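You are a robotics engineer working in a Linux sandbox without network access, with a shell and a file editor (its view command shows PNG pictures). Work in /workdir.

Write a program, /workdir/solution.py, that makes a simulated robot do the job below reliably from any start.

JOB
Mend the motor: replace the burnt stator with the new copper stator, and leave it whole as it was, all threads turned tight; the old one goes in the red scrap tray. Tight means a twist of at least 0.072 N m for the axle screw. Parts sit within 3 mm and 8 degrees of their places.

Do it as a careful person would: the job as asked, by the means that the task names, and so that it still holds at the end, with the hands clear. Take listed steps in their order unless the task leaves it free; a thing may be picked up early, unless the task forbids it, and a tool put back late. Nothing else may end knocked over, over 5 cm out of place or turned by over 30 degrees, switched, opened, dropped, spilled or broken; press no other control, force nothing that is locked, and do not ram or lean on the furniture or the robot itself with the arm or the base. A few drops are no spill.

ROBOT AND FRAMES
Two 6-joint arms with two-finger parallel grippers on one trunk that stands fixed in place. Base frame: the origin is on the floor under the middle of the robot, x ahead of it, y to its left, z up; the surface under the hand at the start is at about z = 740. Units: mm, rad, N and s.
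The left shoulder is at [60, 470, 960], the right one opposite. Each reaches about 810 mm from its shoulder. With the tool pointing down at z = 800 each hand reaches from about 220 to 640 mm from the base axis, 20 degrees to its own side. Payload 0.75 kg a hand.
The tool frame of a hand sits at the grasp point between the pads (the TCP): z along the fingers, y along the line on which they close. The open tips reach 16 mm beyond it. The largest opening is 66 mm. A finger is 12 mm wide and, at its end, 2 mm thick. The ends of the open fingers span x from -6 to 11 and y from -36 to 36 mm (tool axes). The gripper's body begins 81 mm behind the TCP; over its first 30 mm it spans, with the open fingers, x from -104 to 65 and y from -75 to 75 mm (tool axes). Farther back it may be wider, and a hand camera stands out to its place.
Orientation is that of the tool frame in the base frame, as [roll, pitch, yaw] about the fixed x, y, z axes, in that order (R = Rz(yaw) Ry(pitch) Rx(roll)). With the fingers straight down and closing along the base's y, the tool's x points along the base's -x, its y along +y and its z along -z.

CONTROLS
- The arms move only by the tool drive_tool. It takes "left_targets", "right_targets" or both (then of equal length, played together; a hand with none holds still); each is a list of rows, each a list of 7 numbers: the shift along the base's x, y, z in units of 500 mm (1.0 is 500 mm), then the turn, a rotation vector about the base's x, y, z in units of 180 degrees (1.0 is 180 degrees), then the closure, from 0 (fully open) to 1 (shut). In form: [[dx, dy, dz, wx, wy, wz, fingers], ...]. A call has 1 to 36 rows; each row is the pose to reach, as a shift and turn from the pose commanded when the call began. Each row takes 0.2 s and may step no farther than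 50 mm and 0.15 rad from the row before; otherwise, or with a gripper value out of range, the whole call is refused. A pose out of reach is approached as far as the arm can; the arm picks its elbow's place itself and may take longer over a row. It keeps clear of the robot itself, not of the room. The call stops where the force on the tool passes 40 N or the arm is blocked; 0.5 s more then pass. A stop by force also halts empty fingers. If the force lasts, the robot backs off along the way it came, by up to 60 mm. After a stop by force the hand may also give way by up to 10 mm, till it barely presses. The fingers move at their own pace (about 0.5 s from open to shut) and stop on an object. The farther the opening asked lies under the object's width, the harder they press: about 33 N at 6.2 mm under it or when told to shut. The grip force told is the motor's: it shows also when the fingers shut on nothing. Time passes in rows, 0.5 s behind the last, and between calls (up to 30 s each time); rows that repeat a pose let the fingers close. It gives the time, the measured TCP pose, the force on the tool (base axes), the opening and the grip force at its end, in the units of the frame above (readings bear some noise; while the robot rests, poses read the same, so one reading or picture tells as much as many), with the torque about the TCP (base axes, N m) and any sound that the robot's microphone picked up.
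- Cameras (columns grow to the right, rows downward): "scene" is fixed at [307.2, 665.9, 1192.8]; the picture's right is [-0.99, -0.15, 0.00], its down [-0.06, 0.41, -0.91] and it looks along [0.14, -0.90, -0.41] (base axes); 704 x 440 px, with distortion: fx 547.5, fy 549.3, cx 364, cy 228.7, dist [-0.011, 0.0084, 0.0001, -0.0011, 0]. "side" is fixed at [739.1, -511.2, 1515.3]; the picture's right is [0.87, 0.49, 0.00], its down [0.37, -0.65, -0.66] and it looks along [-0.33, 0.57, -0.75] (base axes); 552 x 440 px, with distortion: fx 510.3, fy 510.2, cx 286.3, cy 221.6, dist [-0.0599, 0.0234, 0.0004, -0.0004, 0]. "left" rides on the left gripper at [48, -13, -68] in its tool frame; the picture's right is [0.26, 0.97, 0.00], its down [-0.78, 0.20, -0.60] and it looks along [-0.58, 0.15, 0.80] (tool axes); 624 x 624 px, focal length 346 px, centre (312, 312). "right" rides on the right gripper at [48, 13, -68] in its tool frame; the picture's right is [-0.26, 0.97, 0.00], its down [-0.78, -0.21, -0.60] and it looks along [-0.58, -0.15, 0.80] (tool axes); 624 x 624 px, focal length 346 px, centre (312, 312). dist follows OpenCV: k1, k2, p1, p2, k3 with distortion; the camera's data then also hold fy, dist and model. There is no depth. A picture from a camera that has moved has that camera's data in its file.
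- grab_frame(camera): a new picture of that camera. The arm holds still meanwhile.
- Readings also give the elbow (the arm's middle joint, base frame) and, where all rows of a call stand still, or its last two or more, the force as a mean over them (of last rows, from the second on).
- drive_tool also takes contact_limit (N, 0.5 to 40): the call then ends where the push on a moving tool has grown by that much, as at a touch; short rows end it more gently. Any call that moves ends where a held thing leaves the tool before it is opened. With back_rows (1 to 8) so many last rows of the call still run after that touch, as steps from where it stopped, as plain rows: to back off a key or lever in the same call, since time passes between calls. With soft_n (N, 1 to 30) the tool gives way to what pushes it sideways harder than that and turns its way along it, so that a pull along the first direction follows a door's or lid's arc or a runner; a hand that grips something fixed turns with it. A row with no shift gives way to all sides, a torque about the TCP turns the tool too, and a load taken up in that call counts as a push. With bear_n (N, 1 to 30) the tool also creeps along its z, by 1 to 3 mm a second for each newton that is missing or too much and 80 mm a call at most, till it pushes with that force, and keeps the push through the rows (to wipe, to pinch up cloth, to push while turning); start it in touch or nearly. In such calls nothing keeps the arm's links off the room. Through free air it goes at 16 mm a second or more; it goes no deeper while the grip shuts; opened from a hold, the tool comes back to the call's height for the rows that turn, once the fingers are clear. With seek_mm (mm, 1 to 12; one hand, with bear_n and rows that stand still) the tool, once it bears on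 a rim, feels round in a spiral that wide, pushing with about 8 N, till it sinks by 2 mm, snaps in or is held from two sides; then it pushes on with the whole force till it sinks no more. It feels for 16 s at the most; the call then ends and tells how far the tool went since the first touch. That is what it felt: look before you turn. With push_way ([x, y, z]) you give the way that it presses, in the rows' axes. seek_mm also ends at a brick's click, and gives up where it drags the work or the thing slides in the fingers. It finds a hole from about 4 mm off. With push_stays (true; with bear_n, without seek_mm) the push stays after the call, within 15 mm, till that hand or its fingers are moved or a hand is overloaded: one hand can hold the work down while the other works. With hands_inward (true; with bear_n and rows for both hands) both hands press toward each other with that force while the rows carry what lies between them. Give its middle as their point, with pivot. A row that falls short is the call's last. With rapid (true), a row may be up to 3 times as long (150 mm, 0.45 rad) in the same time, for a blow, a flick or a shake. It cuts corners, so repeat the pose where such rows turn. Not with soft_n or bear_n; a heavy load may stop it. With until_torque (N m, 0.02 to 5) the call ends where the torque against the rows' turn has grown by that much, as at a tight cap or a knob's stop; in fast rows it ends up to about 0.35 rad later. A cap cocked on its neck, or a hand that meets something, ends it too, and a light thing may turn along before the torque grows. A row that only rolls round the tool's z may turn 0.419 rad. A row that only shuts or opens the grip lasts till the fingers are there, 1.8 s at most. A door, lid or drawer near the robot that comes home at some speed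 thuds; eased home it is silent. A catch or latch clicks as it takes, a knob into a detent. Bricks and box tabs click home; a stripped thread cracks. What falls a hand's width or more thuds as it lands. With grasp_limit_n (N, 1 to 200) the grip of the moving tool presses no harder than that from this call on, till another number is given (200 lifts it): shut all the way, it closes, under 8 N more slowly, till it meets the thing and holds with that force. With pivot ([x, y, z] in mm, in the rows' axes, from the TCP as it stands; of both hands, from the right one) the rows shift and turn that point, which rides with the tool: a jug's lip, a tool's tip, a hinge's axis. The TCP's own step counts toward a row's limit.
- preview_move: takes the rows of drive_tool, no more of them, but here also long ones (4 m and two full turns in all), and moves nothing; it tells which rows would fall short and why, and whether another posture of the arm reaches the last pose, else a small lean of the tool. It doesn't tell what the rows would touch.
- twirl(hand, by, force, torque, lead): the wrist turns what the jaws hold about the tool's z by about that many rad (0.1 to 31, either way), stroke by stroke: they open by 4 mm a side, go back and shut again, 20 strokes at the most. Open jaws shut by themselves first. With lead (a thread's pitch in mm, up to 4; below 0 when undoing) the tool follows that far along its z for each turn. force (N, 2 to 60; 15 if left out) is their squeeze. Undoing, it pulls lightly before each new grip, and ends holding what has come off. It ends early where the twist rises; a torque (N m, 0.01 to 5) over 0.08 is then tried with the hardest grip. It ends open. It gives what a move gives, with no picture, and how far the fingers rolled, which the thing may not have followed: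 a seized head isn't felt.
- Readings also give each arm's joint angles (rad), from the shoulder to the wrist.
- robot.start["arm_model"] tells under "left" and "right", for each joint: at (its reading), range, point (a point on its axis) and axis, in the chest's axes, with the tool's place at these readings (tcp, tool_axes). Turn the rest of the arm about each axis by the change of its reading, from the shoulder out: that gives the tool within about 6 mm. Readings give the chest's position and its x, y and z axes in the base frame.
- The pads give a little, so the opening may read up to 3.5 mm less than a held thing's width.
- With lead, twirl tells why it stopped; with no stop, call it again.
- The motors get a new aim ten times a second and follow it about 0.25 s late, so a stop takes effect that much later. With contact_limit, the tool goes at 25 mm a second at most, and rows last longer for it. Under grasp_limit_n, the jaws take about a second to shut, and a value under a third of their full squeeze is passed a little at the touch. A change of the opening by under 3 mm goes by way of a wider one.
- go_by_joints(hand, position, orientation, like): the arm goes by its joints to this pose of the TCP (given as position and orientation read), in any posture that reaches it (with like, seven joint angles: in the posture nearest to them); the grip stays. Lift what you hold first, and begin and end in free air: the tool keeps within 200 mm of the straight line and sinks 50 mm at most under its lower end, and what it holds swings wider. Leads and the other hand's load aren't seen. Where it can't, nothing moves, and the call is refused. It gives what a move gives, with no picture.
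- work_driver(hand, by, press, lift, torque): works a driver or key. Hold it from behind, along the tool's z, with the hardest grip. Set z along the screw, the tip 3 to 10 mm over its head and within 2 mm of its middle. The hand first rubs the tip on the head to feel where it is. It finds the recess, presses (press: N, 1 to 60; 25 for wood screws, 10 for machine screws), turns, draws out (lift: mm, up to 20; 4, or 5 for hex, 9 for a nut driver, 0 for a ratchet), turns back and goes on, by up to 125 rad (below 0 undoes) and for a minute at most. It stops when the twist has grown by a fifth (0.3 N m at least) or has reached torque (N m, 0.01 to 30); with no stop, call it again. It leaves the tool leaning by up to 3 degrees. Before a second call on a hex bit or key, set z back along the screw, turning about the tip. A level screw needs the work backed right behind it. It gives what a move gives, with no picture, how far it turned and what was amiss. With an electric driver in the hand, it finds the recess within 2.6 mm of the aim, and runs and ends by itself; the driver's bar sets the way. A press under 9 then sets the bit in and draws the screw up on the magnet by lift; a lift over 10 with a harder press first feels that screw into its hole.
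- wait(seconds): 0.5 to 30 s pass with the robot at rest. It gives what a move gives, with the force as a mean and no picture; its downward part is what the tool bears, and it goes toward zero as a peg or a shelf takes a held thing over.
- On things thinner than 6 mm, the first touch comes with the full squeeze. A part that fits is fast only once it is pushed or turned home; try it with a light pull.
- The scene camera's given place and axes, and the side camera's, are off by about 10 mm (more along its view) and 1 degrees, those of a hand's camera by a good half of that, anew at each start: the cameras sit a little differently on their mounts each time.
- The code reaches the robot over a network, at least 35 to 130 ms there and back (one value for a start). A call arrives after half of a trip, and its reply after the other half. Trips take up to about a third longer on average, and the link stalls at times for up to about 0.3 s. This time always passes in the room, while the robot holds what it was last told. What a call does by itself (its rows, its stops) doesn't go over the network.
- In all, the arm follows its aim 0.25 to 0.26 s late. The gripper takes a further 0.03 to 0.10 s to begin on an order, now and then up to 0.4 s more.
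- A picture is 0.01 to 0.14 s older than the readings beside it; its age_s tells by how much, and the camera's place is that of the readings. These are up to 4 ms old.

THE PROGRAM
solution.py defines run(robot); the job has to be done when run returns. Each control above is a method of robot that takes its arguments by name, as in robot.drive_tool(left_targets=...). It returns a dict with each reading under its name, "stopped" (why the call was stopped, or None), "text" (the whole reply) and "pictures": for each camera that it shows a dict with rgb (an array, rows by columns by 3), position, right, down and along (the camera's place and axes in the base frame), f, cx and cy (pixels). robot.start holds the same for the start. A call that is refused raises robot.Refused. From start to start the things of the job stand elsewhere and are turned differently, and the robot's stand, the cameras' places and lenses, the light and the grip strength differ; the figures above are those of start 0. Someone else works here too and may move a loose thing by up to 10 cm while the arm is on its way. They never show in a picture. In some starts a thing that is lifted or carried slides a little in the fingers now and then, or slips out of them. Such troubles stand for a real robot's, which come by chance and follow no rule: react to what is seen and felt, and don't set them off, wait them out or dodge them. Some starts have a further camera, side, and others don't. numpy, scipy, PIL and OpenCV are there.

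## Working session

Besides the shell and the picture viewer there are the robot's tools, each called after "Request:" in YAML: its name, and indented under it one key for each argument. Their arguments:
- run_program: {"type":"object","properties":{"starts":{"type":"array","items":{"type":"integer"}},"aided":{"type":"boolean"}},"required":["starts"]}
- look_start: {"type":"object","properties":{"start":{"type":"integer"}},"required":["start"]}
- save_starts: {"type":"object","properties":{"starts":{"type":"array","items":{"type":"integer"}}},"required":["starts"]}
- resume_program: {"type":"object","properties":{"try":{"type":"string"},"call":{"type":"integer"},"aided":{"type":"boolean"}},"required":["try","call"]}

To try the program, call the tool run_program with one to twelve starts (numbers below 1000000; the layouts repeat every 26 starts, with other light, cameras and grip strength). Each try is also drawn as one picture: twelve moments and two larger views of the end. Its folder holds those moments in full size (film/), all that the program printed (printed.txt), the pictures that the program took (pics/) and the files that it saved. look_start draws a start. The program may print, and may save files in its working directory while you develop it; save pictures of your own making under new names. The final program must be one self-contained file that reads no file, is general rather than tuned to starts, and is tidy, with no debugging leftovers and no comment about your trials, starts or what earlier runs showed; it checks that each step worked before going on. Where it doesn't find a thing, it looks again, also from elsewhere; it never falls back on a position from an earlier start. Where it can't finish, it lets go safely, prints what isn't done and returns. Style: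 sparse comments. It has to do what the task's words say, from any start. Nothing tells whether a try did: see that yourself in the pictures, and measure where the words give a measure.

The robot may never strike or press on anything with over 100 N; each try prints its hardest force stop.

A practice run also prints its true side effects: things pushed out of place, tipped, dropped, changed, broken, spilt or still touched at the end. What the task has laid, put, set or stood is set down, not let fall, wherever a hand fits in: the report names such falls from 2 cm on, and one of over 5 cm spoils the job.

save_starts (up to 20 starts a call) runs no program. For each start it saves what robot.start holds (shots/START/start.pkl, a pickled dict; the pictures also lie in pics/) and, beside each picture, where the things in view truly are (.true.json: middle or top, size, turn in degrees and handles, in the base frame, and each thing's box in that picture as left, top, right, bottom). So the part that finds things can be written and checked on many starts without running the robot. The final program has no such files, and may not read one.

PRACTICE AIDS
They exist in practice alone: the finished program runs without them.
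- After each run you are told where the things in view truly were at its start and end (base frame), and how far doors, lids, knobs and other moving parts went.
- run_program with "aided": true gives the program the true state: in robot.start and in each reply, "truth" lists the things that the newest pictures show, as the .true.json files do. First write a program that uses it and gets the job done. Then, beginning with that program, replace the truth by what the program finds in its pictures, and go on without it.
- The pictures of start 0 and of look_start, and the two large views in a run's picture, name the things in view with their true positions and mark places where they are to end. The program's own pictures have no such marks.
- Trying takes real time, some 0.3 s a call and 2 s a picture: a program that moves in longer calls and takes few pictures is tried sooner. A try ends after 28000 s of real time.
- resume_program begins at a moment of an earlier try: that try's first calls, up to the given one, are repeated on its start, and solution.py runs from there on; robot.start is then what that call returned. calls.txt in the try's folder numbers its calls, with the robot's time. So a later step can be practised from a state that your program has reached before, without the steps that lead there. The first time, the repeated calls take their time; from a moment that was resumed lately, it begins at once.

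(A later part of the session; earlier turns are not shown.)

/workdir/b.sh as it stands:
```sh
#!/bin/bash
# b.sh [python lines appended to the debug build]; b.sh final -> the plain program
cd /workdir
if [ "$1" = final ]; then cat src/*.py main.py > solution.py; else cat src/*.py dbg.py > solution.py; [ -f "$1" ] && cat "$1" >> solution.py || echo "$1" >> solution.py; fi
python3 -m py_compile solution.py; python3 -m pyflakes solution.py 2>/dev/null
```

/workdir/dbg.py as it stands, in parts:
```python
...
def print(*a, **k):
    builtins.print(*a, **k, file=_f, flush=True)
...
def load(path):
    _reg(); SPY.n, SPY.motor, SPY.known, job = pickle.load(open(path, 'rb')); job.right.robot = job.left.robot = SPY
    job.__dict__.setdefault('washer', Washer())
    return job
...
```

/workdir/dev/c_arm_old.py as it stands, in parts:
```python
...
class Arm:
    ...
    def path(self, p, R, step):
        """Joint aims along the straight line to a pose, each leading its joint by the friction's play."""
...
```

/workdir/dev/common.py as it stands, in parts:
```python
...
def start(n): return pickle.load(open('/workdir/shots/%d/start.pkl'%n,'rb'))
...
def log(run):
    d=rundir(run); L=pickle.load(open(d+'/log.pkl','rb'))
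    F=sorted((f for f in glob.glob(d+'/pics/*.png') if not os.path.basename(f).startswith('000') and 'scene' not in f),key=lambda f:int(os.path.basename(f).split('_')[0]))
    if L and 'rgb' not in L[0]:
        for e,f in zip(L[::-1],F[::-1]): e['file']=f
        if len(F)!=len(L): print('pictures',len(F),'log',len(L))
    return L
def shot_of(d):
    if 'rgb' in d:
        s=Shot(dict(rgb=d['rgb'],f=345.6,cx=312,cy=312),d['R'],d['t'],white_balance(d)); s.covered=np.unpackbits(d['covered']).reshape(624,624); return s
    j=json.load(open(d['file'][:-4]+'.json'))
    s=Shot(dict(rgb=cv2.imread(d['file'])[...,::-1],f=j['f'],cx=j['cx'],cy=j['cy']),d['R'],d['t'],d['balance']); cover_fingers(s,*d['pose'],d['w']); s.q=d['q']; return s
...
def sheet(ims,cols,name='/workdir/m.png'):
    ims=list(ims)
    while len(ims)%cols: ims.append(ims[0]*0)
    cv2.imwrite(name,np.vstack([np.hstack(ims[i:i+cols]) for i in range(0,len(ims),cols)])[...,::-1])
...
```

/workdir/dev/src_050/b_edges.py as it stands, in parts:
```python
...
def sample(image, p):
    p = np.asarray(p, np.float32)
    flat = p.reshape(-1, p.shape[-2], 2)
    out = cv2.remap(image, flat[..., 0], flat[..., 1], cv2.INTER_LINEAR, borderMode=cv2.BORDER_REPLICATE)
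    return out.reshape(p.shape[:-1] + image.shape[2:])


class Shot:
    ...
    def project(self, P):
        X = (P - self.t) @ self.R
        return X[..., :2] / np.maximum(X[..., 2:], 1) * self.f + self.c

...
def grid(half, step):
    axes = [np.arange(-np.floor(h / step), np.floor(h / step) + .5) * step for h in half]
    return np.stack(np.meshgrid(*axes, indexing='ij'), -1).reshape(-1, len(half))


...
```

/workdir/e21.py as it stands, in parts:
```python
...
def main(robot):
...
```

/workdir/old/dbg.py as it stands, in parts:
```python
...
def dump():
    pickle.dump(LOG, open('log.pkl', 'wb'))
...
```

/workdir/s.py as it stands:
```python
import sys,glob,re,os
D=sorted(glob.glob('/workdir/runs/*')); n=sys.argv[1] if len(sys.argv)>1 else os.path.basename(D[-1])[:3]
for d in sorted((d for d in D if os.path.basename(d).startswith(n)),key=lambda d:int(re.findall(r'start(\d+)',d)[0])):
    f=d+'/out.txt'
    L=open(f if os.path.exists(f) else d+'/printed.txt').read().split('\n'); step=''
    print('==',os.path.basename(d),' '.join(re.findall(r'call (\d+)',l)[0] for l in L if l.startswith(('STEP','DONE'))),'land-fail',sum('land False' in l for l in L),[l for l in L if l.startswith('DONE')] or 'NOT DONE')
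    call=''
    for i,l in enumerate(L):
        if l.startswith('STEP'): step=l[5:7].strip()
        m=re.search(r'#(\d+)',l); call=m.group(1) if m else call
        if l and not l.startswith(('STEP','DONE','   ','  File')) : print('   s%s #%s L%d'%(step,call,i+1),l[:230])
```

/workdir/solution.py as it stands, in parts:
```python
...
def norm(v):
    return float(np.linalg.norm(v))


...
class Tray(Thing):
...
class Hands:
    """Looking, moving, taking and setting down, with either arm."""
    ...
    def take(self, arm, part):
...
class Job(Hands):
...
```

Request:
run_program:
  starts: [0,1,4,11]
  aided: true

```text
start 0: the program ran to its end; ended at 493 s after 326 calls; force stops 0; side effects: none; picture: runs/053_start0/film.png
truly, at the start (base frame, mm): copper stator middle [549.0, -199.0, 759.0], turned 110.0 degrees; ball bearing middle [515.0, -150.0, 798.0], turned -90.0 degrees; rotor bell middle [515.0, -150.0, 792.0], turned -90.0 degrees; brass cup washer middle [515.0, -150.0, 812.0], turned -90.0 degrees; axle screw middle [515.0, -150.0, 811.0], turned -90.0 degrees; burnt stator middle [515.0, -150.0, 784.0], turned -90.0 degrees; scrap top [397.0, 100.0, 744.0], turned -106.0 degrees; yellow screwdriver middle [385.0, -422.0, 824.0], turned -129.0 degrees; screwdriver holder middle [397.0, -406.0, 768.0], turned -129.0 degrees; red scrap tray middle [397.0, 100.0, 756.0], turned -106.0 degrees; stator holder middle [530.0, 65.0, 749.0], turned -90.0 degrees
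truly, at the end (base frame, mm): copper stator middle [515.0, -150.0, 784.0], turned 180.0 degrees; ball bearing middle [515.0, -150.0, 798.0], turned -91.0 degrees; rotor bell middle [515.0, -150.0, 792.0], turned -90.0 degrees; brass cup washer middle [515.0, -150.0, 812.0], turned -90.0 degrees; axle screw middle [515.0, -150.0, 811.0], turned 17.0 degrees; burnt stator middle [392.0, 80.0, 752.0], turned -57.0 degrees; scrap top [397.0, 100.0, 744.0], turned -106.0 degrees; yellow screwdriver middle [385.0, -422.0, 824.0], turned -129.0 degrees; screwdriver holder middle [397.0, -406.0, 768.0], turned -129.0 degrees; red scrap tray middle [397.0, 100.0, 756.0], turned -106.0 degrees

start 1: the program ran to its end; ended at 437 s after 304 calls; force stops 0; side effects: none; picture: runs/053_start1/film.png
truly, at the start (base frame, mm): copper stator middle [356.0, -189.0, 749.0], turned 160.0 degrees; ball bearing middle [465.0, -150.0, 798.0], turned -90.0 degrees; rotor bell middle [465.0, -150.0, 792.0], turned -90.0 degrees; brass cup washer middle [465.0, -150.0, 812.0], turned -90.0 degrees; axle screw middle [465.0, -150.0, 811.0], turned -90.0 degrees; burnt stator middle [465.0, -150.0, 784.0], turned -90.0 degrees; scrap top [340.0, 75.0, 744.0], turned -105.0 degrees; yellow screwdriver middle [381.0, -322.0, 824.0], turned -113.0 degrees; red scrap tray middle [340.0, 75.0, 756.0], turned -105.0 degrees; screwdriver holder middle [389.0, -303.0, 768.0], turned -113.0 degrees; stator holder middle [480.0, 65.0, 749.0], turned -90.0 degrees; motor leaflet middle [764.0, -214.0, 873.0], turned -79.0 degrees
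truly, at the end (base frame, mm): copper stator middle [465.0, -150.0, 784.0], turned 120.0 degrees; ball bearing middle [465.0, -150.0, 798.0], turned -90.0 degrees; rotor bell middle [465.0, -150.0, 792.0], turned -90.0 degrees; brass cup washer middle [465.0, -150.0, 812.0], turned -90.0 degrees; axle screw middle [465.0, -150.0, 811.0], turned -101.0 degrees; burnt stator middle [338.0, 65.0, 752.0], turned -86.0 degrees; scrap top [340.0, 75.0, 744.0], turned -105.0 degrees; yellow screwdriver middle [381.0, -322.0, 824.0], turned -113.0 degrees; screwdriver holder middle [389.0, -303.0, 768.0], turned -113.0 degrees; red scrap tray middle [340.0, 75.0, 756.0], turned -105.0 degrees

start 4: the program ran to its end; ended at 521 s after 347 calls; force stops 0; side effects: none; picture: runs/053_start4/film.png
truly, at the start (base frame, mm): copper stator middle [389.0, -235.0, 749.0], turned -105.0 degrees; rotor bell middle [515.0, -200.0, 792.0], turned -90.0 degrees; brass cup washer middle [515.0, -200.0, 812.0], turned -90.0 degrees; scrap top [396.0, 90.0, 744.0], turned -111.0 degrees; yellow screwdriver middle [495.0, -416.0, 824.0], turned -123.0 degrees; screwdriver holder middle [506.0, -399.0, 768.0], turned -123.0 degrees; red scrap tray middle [396.0, 90.0, 756.0], turned -111.0 degrees; stator holder middle [530.0, 15.0, 749.0], turned -90.0 degrees; motor leaflet middle [760.0, -281.0, 873.0], turned -74.0 degrees
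truly, at the end (base frame, mm): copper stator middle [515.0, -200.0, 784.0], turned -120.0 degrees; rotor bell middle [515.0, -200.0, 792.0], turned -90.0 degrees; brass cup washer middle [515.0, -200.0, 812.0], turned -90.0 degrees; burnt stator middle [389.0, 73.0, 752.0], turned -85.0 degrees; scrap top [396.0, 90.0, 744.0], turned -111.0 degrees; yellow screwdriver middle [495.0, -416.0, 824.0], turned -123.0 degrees; screwdriver holder middle [506.0, -399.0, 768.0], turned -123.0 degrees; red scrap tray middle [396.0, 90.0, 756.0], turned -111.0 degrees
the scrap tray is not where it was; trying again

start 11: the program ran to its end; ended at 557 s after 397 calls; force stops 0; side effects: none; picture: runs/053_start11/film.png
truly, at the start (base frame, mm): copper stator middle [588.0, -191.0, 749.0], turned 131.0 degrees; ball bearing middle [515.0, -150.0, 798.0], turned -90.0 degrees; rotor bell middle [515.0, -150.0, 792.0], turned -90.0 degrees; brass cup washer middle [515.0, -150.0, 812.0], turned -90.0 degrees; axle screw middle [515.0, -150.0, 811.0], turned -90.0 degrees; burnt stator middle [515.0, -150.0, 784.0], turned -90.0 degrees; scrap top [364.0, 58.0, 744.0], turned -101.0 degrees; yellow screwdriver middle [435.0, -307.0, 824.0], turned -54.0 degrees; red scrap tray middle [364.0, 58.0, 756.0], turned -101.0 degrees; stator holder middle [530.0, 65.0, 749.0], turned -90.0 degrees; screwdriver holder middle [424.0, -290.0, 768.0], turned -54.0 degrees
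truly, at the end (base frame, mm): copper stator middle [515.0, -150.0, 784.0], turned 120.0 degrees; ball bearing middle [515.0, -150.0, 798.0], turned -136.0 degrees; rotor bell middle [516.0, -150.0, 792.0], turned -90.0 degrees; brass cup washer middle [515.0, -149.0, 812.0], turned 163.0 degrees; axle screw middle [515.0, -150.0, 811.0], turned 15.0 degrees; burnt stator middle [368.0, 46.0, 752.0], turned -88.0 degrees; yellow screwdriver middle [435.0, -307.0, 824.0], turned -54.0 degrees; screwdriver holder middle [424.0, -290.0, 768.0], turned -54.0 degrees; red scrap tray middle [364.0, 58.0, 756.0], turned -101.0 degrees
the bearing doesn't lie true in the fingers; trying again
the bearing doesn't sit on the axle; trying again
```

```bash
cd /workdir && for s in 0 1 4 11; do echo "== $s"; cat runs/053_start$s/printed.txt; done; tail -22 runs/053_start0/solution.py; tail -3 solution.py
```

```text
== 0
== 1
== 4
the scrap tray is not where it was; trying again
== 11
the bearing doesn't lie true in the fingers; trying again
the bearing doesn't sit on the axle; trying again
    def withdraw(self):
        arm = self.busy
        if arm:
            if arm.load:
                self.park(arm, arm)
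            self.recover()
            self.rest(arm)


def run(robot):
    job = Job(robot)
    steps = job.steps()
    try:
        while steps:
            job.attempt(*steps[0][1:])
            steps.pop(0)
    except Exception as trouble:
        print(f'Gave up: {trouble}. Not done: ' + '; '.join(step[0] for step in steps) + '.')
    try:
        job.attempt(job.withdraw)
    except Exception as trouble:
        print(f'The hands are not clear: {trouble}.')
        job.attempt(job.withdraw)
    except Exception as trouble:
        print(f'The hands are not clear: {trouble}.')
```

```bash
cd /workdir && python3 -m pyflakes --version; python3 -m pycodestyle --version; python3 -m pylint --version; ./b.sh final; cat >> solution.py <<'E'


_run = run
def run(robot):
    q = np.array(robot.start['left_position'])
    import pickle
    mode = int(np.argmin([norm(q - pickle.load(open(f'/workdir/shots/{s}/start.pkl', 'rb'))['left_position']) for s in (0, 1, 4, 6)]))
    print('mode', mode)
    if mode == 0:
        def boom(self, part):
            self.take(self.right, part)
            raise ValueError('boom')
        Job.take_off = boom
    elif mode == 1:
        m = Hands.measure_load
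        Hands.measure_load = lambda self, arm, shot: arm.load is not self.copper and m(self, arm, shot)
    elif mode == 2:
        Tray.fit = lambda *a, **k: None
    else:
        Hands.measure_load = (lambda m: lambda self, arm, shot: np.random.rand() > .25 and m(self, arm, shot))(Hands.measure_load)
    _run(robot)
E
tail -3 solution.py; python3 - <<'E'
import pickle
for s in (0,1,4,6):
    d=pickle.load(open(f'/workdir/shots/{s}/start.pkl','rb')); print(s,d['left_position'])
E
sed -n '1,400p' runs/053_start11/calls.txt | grep -i -E "stop|held|heard" | head
```

```text
    else:
        Hands.measure_load = (lambda m: lambda self, arm, shot: np.random.rand() > .25 and m(self, arm, shot))(Hands.measure_load)
    _run(robot)
0 [341.1, 89.9, 1029.9]
1 [349.9, 32.3, 977.7]
4 [287.4, 10.4, 1040.7]
6 [338.9, 96.9, 1008.9]
python3.13: No module named pyflakes
python3.13: No module named pycodestyle
python3.13: No module named pylint
```

Request:
run_program:
  starts: [0,1,4,6]
  aided: true

```text
start 0: the program ran to its end; ended at 201 s after 118 calls; force stops 0; side effects: none; picture: runs/054_start0/film.png
truly, at the start (base frame, mm): copper stator middle [549.0, -199.0, 759.0], turned 110.0 degrees; ball bearing middle [515.0, -150.0, 798.0], turned -90.0 degrees; rotor bell middle [515.0, -150.0, 792.0], turned -90.0 degrees; brass cup washer middle [515.0, -150.0, 812.0], turned -90.0 degrees; axle screw middle [515.0, -150.0, 811.0], turned -90.0 degrees; burnt stator middle [515.0, -150.0, 784.0], turned -90.0 degrees; scrap top [397.0, 100.0, 744.0], turned -106.0 degrees; yellow screwdriver middle [385.0, -422.0, 824.0], turned -129.0 degrees; screwdriver holder middle [397.0, -406.0, 768.0], turned -129.0 degrees; red scrap tray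 middle [397.0, 100.0, 756.0], turned -106.0 degrees; stator holder middle [530.0, 65.0, 749.0], turned -90.0 degrees
truly, at the end (base frame, mm): copper stator middle [549.0, -199.0, 759.0], turned 110.0 degrees; ball bearing middle [515.0, -150.0, 798.0], turned -89.0 degrees; rotor bell middle [400.0, -153.0, 756.0], turned -90.0 degrees; brass cup washer middle [400.0, -153.0, 776.0], turned -79.0 degrees; axle screw middle [401.0, -153.0, 774.0], turned 74.0 degrees; burnt stator middle [515.0, -150.0, 784.0], turned -90.0 degrees; scrap top [397.0, 100.0, 744.0], turned -106.0 degrees; yellow screwdriver middle [385.0, -422.0, 824.0], turned -129.0 degrees; screwdriver holder middle [397.0, -406.0, 768.0], turned -129.0 degrees; red scrap tray middle [397.0, 100.0, 756.0], turned -106.0 degrees
mode 0
Gave up: boom. Not done: take off the rotor bell; take off the bearing; put the burnt stator in the tray; put on the copper stator; put on the bearing; put on the rotor bell; turn the screw tight.

start 1: the program ran to its end; ended at 670 s after 611 calls; force stops 0; side effects: none; picture: runs/054_start1/film.png
truly, at the start (base frame, mm): copper stator middle [356.0, -189.0, 749.0], turned 160.0 degrees; ball bearing middle [465.0, -150.0, 798.0], turned -90.0 degrees; rotor bell middle [465.0, -150.0, 792.0], turned -90.0 degrees; brass cup washer middle [465.0, -150.0, 812.0], turned -90.0 degrees; axle screw middle [465.0, -150.0, 811.0], turned -90.0 degrees; burnt stator middle [465.0, -150.0, 784.0], turned -90.0 degrees; scrap top [340.0, 75.0, 744.0], turned -105.0 degrees; yellow screwdriver middle [381.0, -322.0, 824.0], turned -113.0 degrees; red scrap tray middle [340.0, 75.0, 756.0], turned -105.0 degrees; screwdriver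 holder middle [389.0, -303.0, 768.0], turned -113.0 degrees; stator holder middle [480.0, 65.0, 749.0], turned -90.0 degrees; motor leaflet middle [764.0, -214.0, 873.0], turned -79.0 degrees
truly, at the end (base frame, mm): copper stator middle [349.0, -118.0, 749.0], turned 120.0 degrees; ball bearing middle [506.0, -263.0, 745.0], turned -91.0 degrees; rotor bell middle [580.0, -213.0, 756.0], turned -90.0 degrees; brass cup washer middle [580.0, -212.0, 776.0], turned -79.0 degrees; axle screw middle [580.0, -212.0, 774.0], turned 16.0 degrees; burnt stator middle [338.0, 65.0, 752.0], turned -87.0 degrees; scrap top [340.0, 75.0, 744.0], turned -105.0 degrees; yellow screwdriver middle [381.0, -322.0, 824.0], turned -113.0 degrees; screwdriver holder middle [389.0, -303.0, 768.0], turned -113.0 degrees; red scrap tray middle [340.0, 75.0, 756.0], turned -105.0 degrees
mode 1
can't get a good hold of the copper stator; trying again
can't get a good hold of the copper stator; trying again
can't get a good hold of the copper stator; trying again
can't get a good hold of the copper stator; trying again
can't get a good hold of the copper stator; trying again
Gave up: can't get a good hold of the copper stator. Not done: put on the copper stator; put on the bearing; put on the rotor bell; turn the screw tight.

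start 4: the program ran to its end; ended at 438 s after 317 calls; force stops 0; side effects: none; picture: runs/054_start4/film.png
truly, at the start (base frame, mm): copper stator middle [389.0, -235.0, 749.0], turned -105.0 degrees; rotor bell middle [515.0, -200.0, 792.0], turned -90.0 degrees; brass cup washer middle [515.0, -200.0, 812.0], turned -90.0 degrees; scrap top [396.0, 90.0, 744.0], turned -111.0 degrees; yellow screwdriver middle [495.0, -416.0, 824.0], turned -123.0 degrees; screwdriver holder middle [506.0, -399.0, 768.0], turned -123.0 degrees; red scrap tray middle [396.0, 90.0, 756.0], turned -111.0 degrees; stator holder middle [530.0, 15.0, 749.0], turned -90.0 degrees; motor leaflet middle [760.0, -281.0, 873.0], turned -74.0 degrees
truly, at the end (base frame, mm): copper stator middle [389.0, -235.0, 749.0], turned -105.0 degrees; ball bearing middle [568.0, -313.0, 745.0], turned -93.0 degrees; rotor bell middle [474.0, -70.0, 756.0], turned -89.0 degrees; brass cup washer middle [474.0, -70.0, 776.0], turned -88.0 degrees; axle screw middle [475.0, -70.0, 774.0], turned -26.0 degrees; burnt stator middle [515.0, -200.0, 784.0], turned -90.0 degrees; scrap top [396.0, 90.0, 744.0], turned -111.0 degrees; yellow screwdriver middle [495.0, -416.0, 824.0], turned -123.0 degrees; screwdriver holder middle [506.0, -399.0, 768.0], turned -123.0 degrees; red scrap tray middle [396.0, 90.0, 756.0], turned -111.0 degrees
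mode 2
can't find the scrap tray; trying again
can't find the scrap tray; trying again
can't find the scrap tray; trying again
can't find the scrap tray; trying again
can't find the scrap tray; trying again
Gave up: can't find the scrap tray. Not done: put the burnt stator in the tray; put on the copper stator; put on the bearing; put on the rotor bell; turn the screw tight.

start 6: the program ran to its end; ended at 648 s after 450 calls; force stops 0; side effects: none; picture: runs/054_start6/film.png
truly, at the start (base frame, mm): copper stator middle [540.0, -235.0, 749.0], turned 57.0 degrees; rotor bell middle [515.0, -100.0, 792.0], turned -90.0 degrees; brass cup washer middle [515.0, -100.0, 812.0], turned -90.0 degrees; axle screw middle [515.0, -100.0, 811.0], turned -90.0 degrees; scrap top [412.0, 165.0, 744.0], turned -80.0 degrees; red scrap tray middle [412.0, 165.0, 756.0], turned -80.0 degrees; stator holder middle [530.0, 115.0, 749.0], turned -90.0 degrees; yellow screwdriver middle [605.0, -389.0, 824.0], turned -66.0 degrees; screwdriver holder middle [597.0, -371.0, 768.0], turned -66.0 degrees
truly, at the end (base frame, mm): copper stator middle [515.0, -100.0, 784.0], turned 60.0 degrees; rotor bell middle [515.0, -100.0, 792.0], turned -90.0 degrees; brass cup washer middle [516.0, -100.0, 812.0], turned -92.0 degrees; axle screw middle [515.0, -100.0, 811.0], turned 1.0 degrees; burnt stator middle [419.0, 169.0, 752.0], turned -52.0 degrees; scrap top [412.0, 164.0, 744.0], turned -80.0 degrees; yellow screwdriver middle [605.0, -389.0, 824.0], turned -66.0 degrees; red scrap tray middle [412.0, 164.0, 756.0], turned -80.0 degrees; screwdriver holder middle [597.0, -371.0, 768.0], turned -66.0 degrees
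mode 3
the rotor bell doesn't lie true in the fingers; trying again
```

```bash
cd /workdir && cat > dev/lint.py <<'E'
import ast,re,sys,builtins,symtable
s=''.join(open(f).read() for f in sorted(__import__('glob').glob('/workdir/src/*.py'))+['/workdir/main.py']); t=ast.parse(s)
loads={n.id for n in ast.walk(t) if isinstance(n,ast.Name) and isinstance(n.ctx,ast.Load)}|{n.attr for n in ast.walk(t) if isinstance(n,ast.Attribute) and isinstance(n.ctx,ast.Load)}
for n in ast.walk(t):
    if isinstance(n,(ast.FunctionDef,ast.ClassDef)) and n.name not in loads and not n.name.startswith('__') and n.name!='run': print('unused def',n.name,n.lineno)
    if isinstance(n,ast.Attribute) and isinstance(n.ctx,ast.Store) and n.attr not in loads: print('unused attr',n.attr,n.lineno)
    if isinstance(n,(ast.Module,ast.ClassDef)):
        for a in n.body:
            if isinstance(a,ast.Assign):
                for m in ast.walk(a):
                    if isinstance(m,ast.Name) and isinstance(m.ctx,ast.Store) and m.id not in loads: print('unused const',m.id,m.lineno)
    if isinstance(n,ast.FunctionDef):
        L={m.id for m in ast.walk(n) if isinstance(m,ast.Name) and isinstance(m.ctx,ast.Load)}
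        for m in ast.walk(n):
            if isinstance(m,ast.Name) and isinstance(m.ctx,ast.Store) and m.id not in L and m.id!='_': print('unused local',n.name,m.id,m.lineno)
        for a in n.args.args:
            if a.arg not in L and a.arg!='self': print('unused arg',n.name,a.arg,n.lineno)
st=symtable.symtable(s,'x','exec'); G={x.get_name() for x in st.get_symbols() if x.is_assigned() or x.is_imported()}
def walk(x):
    for y in x.get_symbols():
        if y.is_global() and y.is_referenced() and y.get_name() not in G and not hasattr(builtins,y.get_name()): print('undefined',y.get_name(),x.get_name())
    for c in x.get_children(): walk(c)
walk(st)
L=s.split('\n'); print(len(L),'lines; longest',max(map(len,L)),'; over 130:',sum(len(l)>130 for l in L),'; over 120:',sum(len(l)>120 for l in L))
E
python3 dev/lint.py; sed -i 's#; python3 -m pyflakes solution.py 2>/dev/null##' b.sh
```

```text
unused arg prepare t 713
unused arg outline eye 833
unused arg areas eye 836
unused arg areas eye 873
unused arg prepare t 905
unused arg outline eye 909
unused arg areas eye 912
unused arg prepare t 920
1630 lines; longest 146 ; over 130: 4 ; over 120: 27
```

```bash
cd /workdir && ./b.sh "MAX_CALLS=900"; tail -1 solution.py; python3 - <<'E'
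import re
L=open('/workdir/runs/053_start11/calls.txt').read().split('\n'); print(len(L)); print(L[:3])
E
ls runs/053_start11/pics | wc -l; ls runs/053_start11/pics | tail -70 | tr '\n' ' '
```

```text
MAX_CALLS=900
398
['1 3.3 s go_by_joints', '2 4.7 s go_by_joints', '3 4.8 s grab_frame']
196
274_right.json 274_right.png 276_right.json 276_right.png 282_right.json 282_right.png 287_right.json 287_right.png 294_right.json 294_right.png 297_right.json 297_right.png 299_right.json 299_right.png 304_right.json 304_right.png 307_right.json 307_right.png 311_right.json 311_right.png 318_right.json 318_right.png 321_right.json 321_right.png 325_right.json 325_right.png 330_right.json 330_right.png 336_right.json 336_right.png 338_right.json 338_right.png 341_right.json 341_right.png 343_right.json 343_right.png 345_right.json 345_right.png 348_right.json 348_right.png 353_right.json 353_right.png 358_right.json 358_right.png 361_right.json 361_right.png 365_right.json 365_right.png 369_right.json 369_right.png 377_right.json 377_right.png 384_right.json 384_right.png 390_right.json 390_right.png 395_right.json 395_right.png 407_right.json 407_right.png 412_right.json 412_right.png 417_right.json 417_right.png 425_right.json 425_right.png 430_right.json 430_right.png 436_right.json 436_right.png 
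```

Request:
run_program:
  starts: [11,132,133,136,137,140,141,144]
  aided: true

```text
start 11: the program ran to its end; ended at 467 s after 321 calls; force stops 0; side effects: none; picture: runs/055_start11/film.png
truly, at the start (base frame, mm): copper stator middle [588.0, -191.0, 749.0], turned 131.0 degrees; ball bearing middle [515.0, -150.0, 798.0], turned -90.0 degrees; rotor bell middle [515.0, -150.0, 792.0], turned -90.0 degrees; brass cup washer middle [515.0, -150.0, 812.0], turned -90.0 degrees; axle screw middle [515.0, -150.0, 811.0], turned -90.0 degrees; burnt stator middle [515.0, -150.0, 784.0], turned -90.0 degrees; scrap top [364.0, 58.0, 744.0], turned -101.0 degrees; yellow screwdriver middle [435.0, -307.0, 824.0], turned -54.0 degrees; red scrap tray middle [364.0, 58.0, 756.0], turned -101.0 degrees; stator holder middle [530.0, 65.0, 749.0], turned -90.0 degrees; screwdriver holder middle [424.0, -290.0, 768.0], turned -54.0 degrees
truly, at the end (base frame, mm): copper stator middle [515.0, -149.0, 784.0], turned 120.0 degrees; ball bearing middle [515.0, -149.0, 798.0], turned -90.0 degrees; rotor bell middle [515.0, -149.0, 792.0], turned -90.0 degrees; brass cup washer middle [515.0, -150.0, 812.0], turned -69.0 degrees; axle screw middle [515.0, -150.0, 811.0], turned -4.0 degrees; burnt stator middle [365.0, 49.0, 752.0], turned -87.0 degrees; yellow screwdriver middle [435.0, -307.0, 824.0], turned -54.0 degrees; screwdriver holder middle [424.0, -290.0, 768.0], turned -54.0 degrees; red scrap tray middle [364.0, 58.0, 756.0], turned -101.0 degrees

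start 132: the program ran to its end; ended at 551 s after 377 calls; force stops 0; side effects: none; picture: runs/055_start132/film.png
truly, at the start (base frame, mm): copper stator middle [527.0, -3.0, 754.0], turned 79.0 degrees; ball bearing middle [465.0, -50.0, 798.0], turned -90.0 degrees; rotor bell middle [465.0, -50.0, 792.0], turned -90.0 degrees; brass cup washer middle [465.0, -50.0, 812.0], turned -90.0 degrees; axle screw middle [465.0, -50.0, 811.0], turned -90.0 degrees; burnt stator middle [465.0, -50.0, 784.0], turned -90.0 degrees; scrap top [350.0, 138.0, 744.0], turned -114.0 degrees; yellow screwdriver middle [415.0, -273.0, 824.0], turned -61.0 degrees; red scrap tray middle [350.0, 138.0, 756.0], turned -114.0 degrees; stator holder middle [480.0, 165.0, 749.0], turned -90.0 degrees; screwdriver holder middle [406.0, -255.0, 768.0], turned -61.0 degrees
truly, at the end (base frame, mm): copper stator middle [465.0, -50.0, 784.0], turned 61.0 degrees; ball bearing middle [465.0, -50.0, 798.0], turned -87.0 degrees; rotor bell middle [465.0, -50.0, 792.0], turned -90.0 degrees; brass cup washer middle [465.0, -50.0, 812.0], turned 164.0 degrees; axle screw middle [465.0, -50.0, 811.0], turned 15.0 degrees; burnt stator middle [342.0, 120.0, 752.0], turned -91.0 degrees; scrap top [350.0, 138.0, 744.0], turned -114.0 degrees; yellow screwdriver middle [415.0, -273.0, 824.0], turned -61.0 degrees; screwdriver holder middle [406.0, -255.0, 768.0], turned -61.0 degrees; red scrap tray middle [350.0, 138.0, 756.0], turned -114.0 degrees; stator holder middle [480.0, 165.0, 749.0], turned -90.0 degrees

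start 133: the program ran to its end; ended at 591 s after 397 calls; force stops 0; side effects: none; picture: runs/055_start133/film.png
truly, at the start (base frame, mm): copper stator middle [378.0, -125.0, 759.0], turned 11.0 degrees; ball bearing middle [415.0, -150.0, 798.0], turned -90.0 degrees; rotor bell middle [415.0, -150.0, 792.0], turned -90.0 degrees; brass cup washer middle [415.0, -150.0, 812.0], turned -90.0 degrees; axle screw middle [415.0, -150.0, 811.0], turned -90.0 degrees; burnt stator middle [415.0, -150.0, 784.0], turned -90.0 degrees; scrap top [321.0, -13.0, 744.0], turned -86.0 degrees; red scrap tray middle [321.0, -13.0, 756.0], turned -86.0 degrees; stator holder middle [430.0, 65.0, 749.0], turned -90.0 degrees; yellow screwdriver middle [366.0, -374.0, 824.0], turned -128.0 degrees; screwdriver holder middle [379.0, -358.0, 768.0], turned -128.0 degrees; motor leaflet middle [674.0, -211.0, 873.0], turned -97.0 degrees
truly, at the end (base frame, mm): copper stator middle [415.0, -150.0, 784.0], turned 60.0 degrees; ball bearing middle [415.0, -150.0, 798.0], turned -105.0 degrees; rotor bell middle [416.0, -150.0, 792.0], turned -90.0 degrees; brass cup washer middle [415.0, -150.0, 812.0], turned -88.0 degrees; axle screw middle [415.0, -150.0, 811.0], turned 74.0 degrees; burnt stator middle [324.0, -11.0, 752.0], turned -89.0 degrees; scrap top [321.0, -13.0, 744.0], turned -86.0 degrees; yellow screwdriver middle [366.0, -374.0, 824.0], turned -128.0 degrees; screwdriver holder middle [379.0, -358.0, 768.0], turned -128.0 degrees

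start 136: the program ran to its end; ended at 557 s after 370 calls; force stops 0; side effects: none; picture: runs/055_start136/film.png
truly, at the start (base frame, mm): copper stator middle [540.0, -235.0, 749.0], turned 57.0 degrees; rotor bell middle [515.0, -100.0, 792.0], turned -90.0 degrees; brass cup washer middle [515.0, -100.0, 812.0], turned -90.0 degrees; axle screw middle [515.0, -100.0, 811.0], turned -90.0 degrees; scrap top [412.0, 165.0, 744.0], turned -80.0 degrees; red scrap tray middle [412.0, 165.0, 756.0], turned -80.0 degrees; yellow screwdriver middle [605.0, -389.0, 824.0], turned -66.0 degrees; stator holder middle [530.0, 115.0, 749.0], turned -90.0 degrees; screwdriver holder middle [597.0, -371.0, 768.0], turned -66.0 degrees
truly, at the end (base frame, mm): copper stator middle [515.0, -100.0, 784.0], turned 60.0 degrees; rotor bell middle [516.0, -100.0, 792.0], turned -90.0 degrees; brass cup washer middle [516.0, -100.0, 812.0], turned -91.0 degrees; axle screw middle [515.0, -100.0, 811.0], turned 5.0 degrees; burnt stator middle [413.0, 164.0, 752.0], turned -65.0 degrees; scrap top [412.0, 165.0, 744.0], turned -80.0 degrees; yellow screwdriver middle [605.0, -389.0, 824.0], turned -66.0 degrees; red scrap tray middle [412.0, 165.0, 756.0], turned -80.0 degrees; screwdriver holder middle [597.0, -371.0, 768.0], turned -66.0 degrees

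start 137: the program ran to its end; ended at 473 s after 319 calls; force stops 0; side effects: none; picture: runs/055_start137/film.png
truly, at the start (base frame, mm): copper stator middle [399.0, -210.0, 749.0], turned 122.0 degrees; ball bearing middle [465.0, -150.0, 798.0], turned -90.0 degrees; rotor bell middle [465.0, -150.0, 792.0], turned -90.0 degrees; brass cup washer middle [465.0, -150.0, 812.0], turned -90.0 degrees; axle screw middle [465.0, -150.0, 811.0], turned -90.0 degrees; burnt stator middle [465.0, -150.0, 784.0], turned -90.0 degrees; scrap top [364.0, 79.0, 744.0], turned -71.0 degrees; yellow screwdriver middle [532.0, -371.0, 824.0], turned -72.0 degrees; red scrap tray middle [364.0, 79.0, 756.0], turned -71.0 degrees; screwdriver holder middle [526.0, -352.0, 768.0], turned -72.0 degrees; stator holder middle [480.0, 65.0, 749.0], turned -90.0 degrees; motor leaflet middle [724.0, -210.0, 873.0], turned -80.0 degrees
truly, at the end (base frame, mm): copper stator middle [465.0, -150.0, 784.0], turned 120.0 degrees; ball bearing middle [465.0, -150.0, 798.0], turned -92.0 degrees; rotor bell middle [465.0, -150.0, 792.0], turned -90.0 degrees; brass cup washer middle [465.0, -150.0, 812.0], turned -90.0 degrees; axle screw middle [465.0, -150.0, 811.0], turned 41.0 degrees; burnt stator middle [359.0, 68.0, 752.0], turned -90.0 degrees; scrap top [364.0, 79.0, 744.0], turned -71.0 degrees; yellow screwdriver middle [532.0, -371.0, 824.0], turned -72.0 degrees; screwdriver holder middle [526.0, -352.0, 768.0], turned -72.0 degrees; red scrap tray middle [364.0, 79.0, 756.0], turned -71.0 degrees

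start 140: the program ran to its end; ended at 578 s after 394 calls; force stops 0; side effects: none; picture: runs/055_start140/film.png
truly, at the start (base frame, mm): copper stator middle [590.0, -126.0, 749.0], turned 10.0 degrees; rotor bell middle [465.0, -100.0, 792.0], turned -90.0 degrees; brass cup washer middle [465.0, -100.0, 812.0], turned -90.0 degrees; axle screw middle [465.0, -100.0, 811.0], turned -90.0 degrees; burnt stator middle [465.0, -100.0, 784.0], turned -90.0 degrees; scrap top [347.0, 217.0, 744.0], turned -57.0 degrees; red scrap tray middle [347.0, 217.0, 756.0], turned -57.0 degrees; stator holder middle [480.0, 115.0, 749.0], turned -90.0 degrees; yellow screwdriver middle [370.0, -292.0, 824.0], turned -80.0 degrees; screwdriver holder middle [366.0, -273.0, 768.0], turned -80.0 degrees; motor leaflet middle [765.0, -19.0, 873.0], turned -100.0 degrees
truly, at the end (base frame, mm): copper stator middle [465.0, -100.0, 784.0], turned 0.0 degrees; rotor bell middle [465.0, -99.0, 792.0], turned -90.0 degrees; brass cup washer middle [465.0, -99.0, 812.0], turned -90.0 degrees; axle screw middle [465.0, -100.0, 811.0], turned 21.0 degrees; burnt stator middle [349.0, 217.0, 752.0], turned -30.0 degrees; scrap top [347.0, 217.0, 744.0], turned -57.0 degrees; yellow screwdriver middle [370.0, -292.0, 824.0], turned -80.0 degrees; screwdriver holder middle [366.0, -273.0, 768.0], turned -80.0 degrees; red scrap tray middle [347.0, 217.0, 756.0], turned -57.0 degrees; stator holder middle [480.0, 115.0, 749.0], turned -90.0 degrees

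start 141: the program ran to its end; ended at 484 s after 315 calls; force stops 0; side effects: none; picture: runs/055_start141/film.png
truly, at the start (base frame, mm): copper stator middle [588.0, -191.0, 749.0], turned 131.0 degrees; rotor bell middle [515.0, -150.0, 792.0], turned -90.0 degrees; brass cup washer middle [515.0, -150.0, 812.0], turned -90.0 degrees; axle screw middle [515.0, -150.0, 811.0], turned -90.0 degrees; scrap top [364.0, 58.0, 744.0], turned -101.0 degrees; yellow screwdriver middle [435.0, -307.0, 824.0], turned -54.0 degrees; red scrap tray middle [364.0, 58.0, 756.0], turned -101.0 degrees; screwdriver holder middle [424.0, -291.0, 768.0], turned -54.0 degrees; stator holder middle [530.0, 65.0, 749.0], turned -90.0 degrees
truly, at the end (base frame, mm): copper stator middle [515.0, -150.0, 784.0], turned 150.0 degrees; ball bearing middle [515.0, -150.0, 798.0], turned -90.0 degrees; rotor bell middle [515.0, -150.0, 792.0], turned -90.0 degrees; brass cup washer middle [516.0, -150.0, 812.0], turned 87.0 degrees; axle screw middle [515.0, -150.0, 811.0], turned -123.0 degrees; burnt stator middle [360.0, 49.0, 752.0], turned -88.0 degrees; scrap top [364.0, 58.0, 744.0], turned -101.0 degrees; yellow screwdriver middle [435.0, -307.0, 824.0], turned -54.0 degrees; screwdriver holder middle [424.0, -291.0, 768.0], turned -54.0 degrees; red scrap tray middle [364.0, 58.0, 756.0], turned -101.0 degrees

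start 144: the program ran to its end; ended at 511 s after 351 calls; force stops 0; side effects: none; picture: runs/055_start144/film.png
truly, at the start (base frame, mm): copper stator middle [483.0, 187.0, 749.0], turned 150.0 degrees; ball bearing middle [465.0, -100.0, 798.0], turned -90.0 degrees; rotor bell middle [465.0, -100.0, 792.0], turned -90.0 degrees; brass cup washer middle [465.0, -100.0, 812.0], turned -90.0 degrees; axle screw middle [465.0, -100.0, 811.0], turned -90.0 degrees; burnt stator middle [465.0, -100.0, 784.0], turned -90.0 degrees; scrap top [358.0, 172.0, 744.0], turned -95.0 degrees; red scrap tray middle [358.0, 172.0, 756.0], turned -95.0 degrees; stator holder middle [480.0, 115.0, 749.0], turned -90.0 degrees; yellow screwdriver middle [392.0, -376.0, 824.0], turned -82.0 degrees; screwdriver holder middle [389.0, -356.0, 768.0], turned -82.0 degrees; motor leaflet middle [666.0, -51.0, 873.0], turned -94.0 degrees
truly, at the end (base frame, mm): copper stator middle [465.0, -100.0, 784.0], turned 120.0 degrees; ball bearing middle [465.0, -100.0, 798.0], turned -89.0 degrees; rotor bell middle [466.0, -100.0, 792.0], turned -90.0 degrees; brass cup washer middle [465.0, -100.0, 812.0], turned -89.0 degrees; axle screw middle [465.0, -100.0, 811.0], turned 41.0 degrees; burnt stator middle [362.0, 175.0, 752.0], turned -57.0 degrees; scrap top [358.0, 172.0, 744.0], turned -95.0 degrees; yellow screwdriver middle [392.0, -376.0, 824.0], turned -82.0 degrees; screwdriver holder middle [389.0, -356.0, 768.0], turned -82.0 degrees; red scrap tray middle [358.0, 172.0, 756.0], turned -95.0 degrees; stator holder middle [480.0, 115.0, 749.0], turned -90.0 degrees
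```

```bash
cd /workdir; python3 s.py 055 | cut -c1-220; cat > dev/stat.py <<'E'
import glob,re,sys,os
for r in sorted(glob.glob('/workdir/runs/%s_*/out.txt'%sys.argv[1])):
    t=open(r).read(); 
    if 'STEP 9' not in t: continue
    o=os.path.basename(os.path.dirname(r))
    low=[(t[:m.start()].count('STEP ')-1,m.group(1)) for m in re.finditer(r'lower False \d+ \[.*? (-?[\d.]+)\s*\] F',t)]
    s9=t[t.index('STEP 9'):]
    seq=re.findall(r'screw (-?[\d.]+) TRUE \[.*?(\d+)\.\] y(-?\d+)|likeness ([\d.]+)|twist (True|False)|pinch (False)',s9)
    out=''.join((' %s'%a[2] if a[0] else '(%s)'%a[3][1:4] if a[3] else ' >' if a[4]=='True' else ' !' if a[4] else ' x') for a in seq)
    print(o,'jams',low,'|',out[-110:], 'NONE',len(re.findall(r'fit (?!screw).* NONE',t)))
E
python3 dev/stat.py '05[025]'
```

```text
== 055_start11 0 35 39 96 119 141 167 200 226 250 317 321 land-fail 0 ['DONE call 321, 467 s, real 617 s, cpu 52 s, 215 MB']
== 055_start132 0 34 37 93 114 137 163 222 248 272 372 377 land-fail 0 ['DONE call 377, 551 s, real 731 s, cpu 58 s, 215 MB']
   s9 #330 L328   #330 482s drive_tool {} stopped in row 15 (right hand): the held thing left the tool; the commanded pose is now the measured one []
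   s9 #343 L337   #343 503s drive_tool {} stopped in row 7 (right hand): the held thing left the tool; the commanded pose is now the measured one []
== 055_start133 0 37 40 103 130 157 181 217 290 329 393 397 land-fail 3 ['DONE call 397, 591 s, real 742 s, cpu 61 s, 218 MB']
   s7 #224 L186 the bearing is not where it was; trying again
   s7 #224 L187   HUNT bearing [100.1    2.07   0.55]
   s9 #379 L344   #379 562s drive_tool {} stopped in row 7 (right hand): the held thing left the tool; the commanded pose is now the measured one []
== 055_start136 0 34 37 96 117 139 186 216 244 287 366 370 land-fail 1 ['DONE call 370, 557 s, real 724 s, cpu 58 s, 218 MB']
   s8 #252 L241 the rotor bell slipped out of the fingers; trying again
   s8 #252 L242   HUNT rotor bell [-114.     -3.88   41.39]
== 055_start137 0 34 37 90 111 135 160 202 233 257 315 319 land-fail 0 ['DONE call 319, 473 s, real 629 s, cpu 53 s, 217 MB']
== 055_start140 0 34 37 95 119 142 191 243 273 299 390 394 land-fail 1 ['DONE call 394, 578 s, real 702 s, cpu 57 s, 219 MB']
   s9 #382 L349   #382 561s drive_tool {} stopped in row 7 (right hand): the held thing left the tool; the commanded pose is now the measured one []
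== 055_start141 0 35 39 85 107 130 156 189 216 243 311 315 land-fail 0 ['DONE call 315, 484 s, real 618 s, cpu 50 s, 218 MB']
== 055_start144 0 34 37 94 115 138 181 233 262 286 347 351 land-fail 0 ['DONE call 351, 511 s, real 668 s, cpu 54 s, 212 MB']
050_start104 jams [] |  45 > 90(.45) > 137(.35) > -177(.32) > -130(.46) > -84(.36) > -38(.50) > 31(.78) > 31(.97) > 31(.97) NONE 6
050_start106 jams [(6, '35.82'), (6, '27.35')] |  > 124(.67) > -172(.71) > -124(.69) x -124 > -78(.58) > -32(.63) ! 126(.71) > 17(.79) ! 16 > 14(.97) > 14(.95) NONE 1
050_start107 jams [] | .39) > -126(.46) > -82(.56) > -36(.63) > 9(.48) > -133(.52) > 101(.61) > 91(.90) > 80(.76) > 80(.95) > 80(.92) NONE 0
050_start108 jams [] |  81 > 130(.55) > 177(.66) > -135(.57) > -89(.74) > -43(.64) > 1(.76) > 72(.86) > 70(.96) > 69(.94) NONE 0
050_start109 jams [] | 58(.57) > 104(.65) x 104 > 147(.68) > -168(.64) > -123(.71) > -77(.76) ! 22(.85) > -2(.74) ! -2(.90) > -3(.88) NONE 0
050_start111 jams [] | .66) > 134(.58) > -180(.68) > -128(.63) > -82(.69) > -9(.86) > -21(.83) > -21(.31) x -21 > -30(.92) > -31(.98) NONE 0
050_start114 jams [] |  > -124(.45) > -79(.64) ! 95(.88) > -10(.75) > -12(.97) ! -27(.85) > -27(.94) ! -33(.85) > -33(.90) > -33(.97) NONE 0
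050_start115 jams [(6, '34.07'), (7, '18.02')] |  50 > 96(.37) > 142(.50) > -173(.43) > -129(.58) > -83(.32) > -37(.62) > 32(.79) > 32(.97) > 31(.94) NONE 0
052_start124 jams [] |  24 > 78(.78) > 128(.77) > 174(.77) > -139(.77) > -94(.75) > -47(.72) > 10(.74) > 9(.97) > 9(.98) NONE 0
052_start125 jams [(8, '5.41')] | 4) > 104(.36) > 151(.54) > -163(.58) > -116(.66) > -70(.36) > -25(.45) > 21(.43) > 93(.80) > 92(.98) > 92(.94) NONE 0
052_start126 jams [] |  49 > 95(.84) > 142(.68) > -172(.72) > -127(.77) > -81(.77) > -37(.72) > 39(.92) ! 33(.93) NONE 0
052_start127 jams [(6, '27.63'), (6, '36.15'), (6, '34.72'), (8, '6.67')] | 2(.62) > -94(.76) > -41(.76) x -41 > 3(.86) > 49(.70) > -86(.75) > 138(.79) > 93(.79) > 85(.93) x 85 > 85(.98) NONE 0
052_start128 jams [(6, '35.05')] | ) > -132(.60) > -86(.65) x -86 > -39(.61) > 5(.76) > 54(.73) > 100(.76) > 163(.76) ! 160 > 160(.94) ! 159(.90) NONE 1
052_start129 jams [] |  34 > 81(.62) > 134(.63) > -180(.76) > -133(.71) > -87(.79) x -87 > -41(.54) > 22(.67) > 22(.98) > 21(.98) NONE 0
052_start130 jams [] |  36 > 82(.77) > 131(.69) > 177(.77) > -134(.76) > -87(.83) > -41(.79) > 21(.82) > 18(.95) > 18(.95) NONE 0
052_start131 jams [] | -1(.71) > 49(.68) > 93(.66) > 137(.60) > -179(.69) > -110(.79) > -110(.96) ! -126(.86) > -126(.97) > -126(.98) NONE 1
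055_start11 jams [] |  6 > 54(.66) > 102(.75) > 146(.75) > -166(.79) > -120(.68) > -84(.75) x -84 > 0(.92) > -4(.94) NONE 0
055_start132 jams [] | .46) > -180(.45) > -132(.47) > -86(.58) > -38(.43) > 19(.52) ! 18(.83) ! 16(.96) > 16(.84) > 15(.96) > 15(.92) NONE 0
055_start133 jams [] |  85 > 132(.62) > 180(.27) > -132(.49) > -87(.50) > -39(.67) > 8(.34) > 73(.78) ! 78(.95) > 74(.95) NONE 2
055_start136 jams [] |  22 x 22 > 68(.46) > 116(.52) > 163(.49) > -151(.57) > -105(.41) > -60(.47) > 13(.73) > 7(.92) > 5(.97) NONE 2
055_start137 jams [] |  53 > 99(.77) > 146(.62) > -166(.62) > -121(.58) > -78(.57) > -33(.54) > 42(.79) > 41(.97) > 41(.97) NONE 0
055_start140 jams [] |  39 x 39 > 88(.23) > 137(.64) > -177(.48) > -128(.67) > -82(.30) > -37(.40) > 23(.27) > 22(.93) ! 21(.89) NONE 0
055_start141 jams [] |  -103 > -56(.67) > -7(.77) > 41(.74) > 86(.65) > 133(.50) > -180(.81) > -122(.73) > -123(.97) > -123(.95) NONE 0
055_start144 jams [] |  54 > 99(.74) > 149(.70) > -164(.71) > -119(.56) > -75(.70) > -30(.56) > 43(.82) > 41(.95) > 41(.96) NONE 0
```

```bash
cd /workdir && cat dev/sheet.py dev/ld.py; ls runs/055_start11/pics | head -8
```

```text
exec(open('/workdir/dev/common.py').read())
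# sheet.py run cols size cx,cy,half indices/tags
L=log(sys.argv[1]);cols=int(sys.argv[2]);size=int(sys.argv[3]);cx,cy,half=map(int,sys.argv[4].split(','))
idx=[]
for a in sys.argv[5:]:
    if a.lstrip('-').isdigit(): idx.append(int(a))
    elif a[0]=='#': idx+=[i for i,d in enumerate(L) if d['n']==int(a[1:])]
    elif ':' in a: idx+=list(range(len(L)))[slice(*[int(v) if v else None for v in a.split(':')])]
    else: idx+=[i for i,d in enumerate(L) if a in d['tag']]
sheet([crop(shot_of(L[i]),(cx,cy),half,size,L[i].get('marks',()),'%d #%s %s'%(i,L[i].get('n'),L[i]['tag'])) for i in idx or range(len(L))],cols)
exec(open('/workdir/dev/common.py').read())
import types
def state(run,i):
    m=types.ModuleType('<run_path>'); m.__dict__.update(globals()); sys.modules['<run_path>']=m
    return pickle.load(open(rundir(run)+'/state_%d.pkl'%i,'rb'))[3]
000_left.json
000_left.png
000_right.json
000_right.png
000_scene.json
000_scene.png
000_side.json
000_side.png
```

```bash
cd /workdir && cat dev/common.py; cat > dev/h1.py <<'E'
exec(open('/workdir/dev/common.py').read())
import glob
out=[]
for r in sorted(glob.glob('/workdir/runs/0[45]*_*')):
    if not os.path.exists(r+'/log.pkl') or not os.path.exists(r+'/pics'): continue
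    try: L=log(os.path.basename(r))
    except Exception as e: print(r,e); continue
    for d in L:
        f=[x for x in d.get('fits',[]) if x[0]=='screw']
        if 'tighten' in d['tag'] and f and 'axle screw' in d['truth']:
            try: s=shot_of(d)
            except Exception as e: continue
            t=f[-1][2]; P=(grid((5,5,0),.1)+t).reshape(101,101,3)
            out.append(dict(run=os.path.basename(r),n=d['n'],t=t,yaw=d['truth']['axle screw'][1],z=d['truth']['axle screw'][0][2],img=sample(s.image,s.project(P)),old=sample(cv2.GaussianBlur(s.image.mean(2),(0,0),.8),s.project(P)),eye=s.t-t))
print(len(out),len({o['run'] for o in out})); pickle.dump(out,open('/workdir/dev/h1.pkl','wb'))
E
python3 dev/h1.py 2>&1 | tail -5
```

```text
import glob,pickle,sys,json,os
import numpy as np
for f in sorted(glob.glob('/workdir/src/*.py')): exec(compile(open(f).read(),f,'exec'))
np.set_printoptions(precision=2,suppress=True,linewidth=190)
def start(n): return pickle.load(open('/workdir/shots/%d/start.pkl'%n,'rb'))
def chain(n,hand='right'):
    d=start(n); return Chain(d['arm_model'][hand],np.array(d['chest position']))
def truth(n):
    t={}
    for f in glob.glob('/workdir/shots/%d/pics/*.true.json'%n):
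        for x in json.load(open(f))['things']: t[x['name']]=x
    return t
def rundir(run):
    if run=='-': return sorted(glob.glob('/workdir/runs/*'))[-1]
    g=glob.glob('/workdir/runs/'+run) or glob.glob('/workdir/runs/'+run+'*'); return sorted(g)[0]
def log(run):
    d=rundir(run); L=pickle.load(open(d+'/log.pkl','rb'))
    F=sorted((f for f in glob.glob(d+'/pics/*.png') if not os.path.basename(f).startswith('000') and 'scene' not in f),key=lambda f:int(os.path.basename(f).split('_')[0]))
    if L and 'rgb' not in L[0]:
        for e,f in zip(L[::-1],F[::-1]): e['file']=f
        if len(F)!=len(L): print('pictures',len(F),'log',len(L))
    return L
def shot_of(d):
    if 'rgb' in d:
        s=Shot(dict(rgb=d['rgb'],f=345.6,cx=312,cy=312),d['R'],d['t'],white_balance(d)); s.covered=np.unpackbits(d['covered']).reshape(624,624); return s
    j=json.load(open(d['file'][:-4]+'.json'))
    s=Shot(dict(rgb=cv2.imread(d['file'])[...,::-1],f=j['f'],cx=j['cx'],cy=j['cy']),d['R'],d['t'],d['balance']); cover_fingers(s,*d['pose'],d['w']); s.q=d['q']; return s
def nice(s,gamma=.7): return (255*(np.clip(s.image,0,255)/255.)**gamma).astype(np.uint8)
def crop(s,c,half,size=300,marks=(),text=''):
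    x0,y0=np.asarray(c)-half; k=size/(2*half); M=np.array([[k,0,-x0*k],[0,k,-y0*k]])
    im=cv2.warpAffine(nice(s),M,(size,size),flags=cv2.INTER_CUBIC)
    for u in marks: cv2.circle(im,tuple(np.round((u-[x0,y0])*k).astype(int).tolist()),1 if size>=400 else 0,(0,255,0),-1)
    cv2.putText(im,text,(3,14),0,.45,(255,255,0),1); return im
def sheet(ims,cols,name='/workdir/m.png'):
    ims=list(ims)
    while len(ims)%cols: ims.append(ims[0]*0)
    cv2.imwrite(name,np.vstack([np.hstack(ims[i:i+cols]) for i in range(0,len(ims),cols)])[...,::-1])
def rel(d,name):
    m=np.array(d['motor'] if 'motor' in d else d['truth']['rotor bell'][0])*[1,1,0]+[0,0,750]; return np.array(d['truth'][name][0])-m
pictures 27 log 26
pictures 60 log 59
587 52
```

```bash
cd /workdir && cat > dev/h2.py <<'E'
exec(open('/workdir/dev/common.py').read())
D=pickle.load(open('/workdir/dev/h1.pkl','rb'))
ims=[]
for run in ('052_start126','052_start130','055_start140','050_start114','052_start127'):
    S=[d for d in D if d['run']==run][-9:]
    for d in S:
        im=cv2.resize(np.clip(d['img'],0,255).astype(np.uint8),(120,120),interpolation=cv2.INTER_CUBIC); cv2.putText(im,'%d'%d['yaw'],(2,12),0,.4,(255,0,0),1); ims.append(im)
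    while len(ims)%9: ims.append(ims[0]*0)
sheet(ims,9)
E
python3 dev/h2.py
```

```text
(no output)
```

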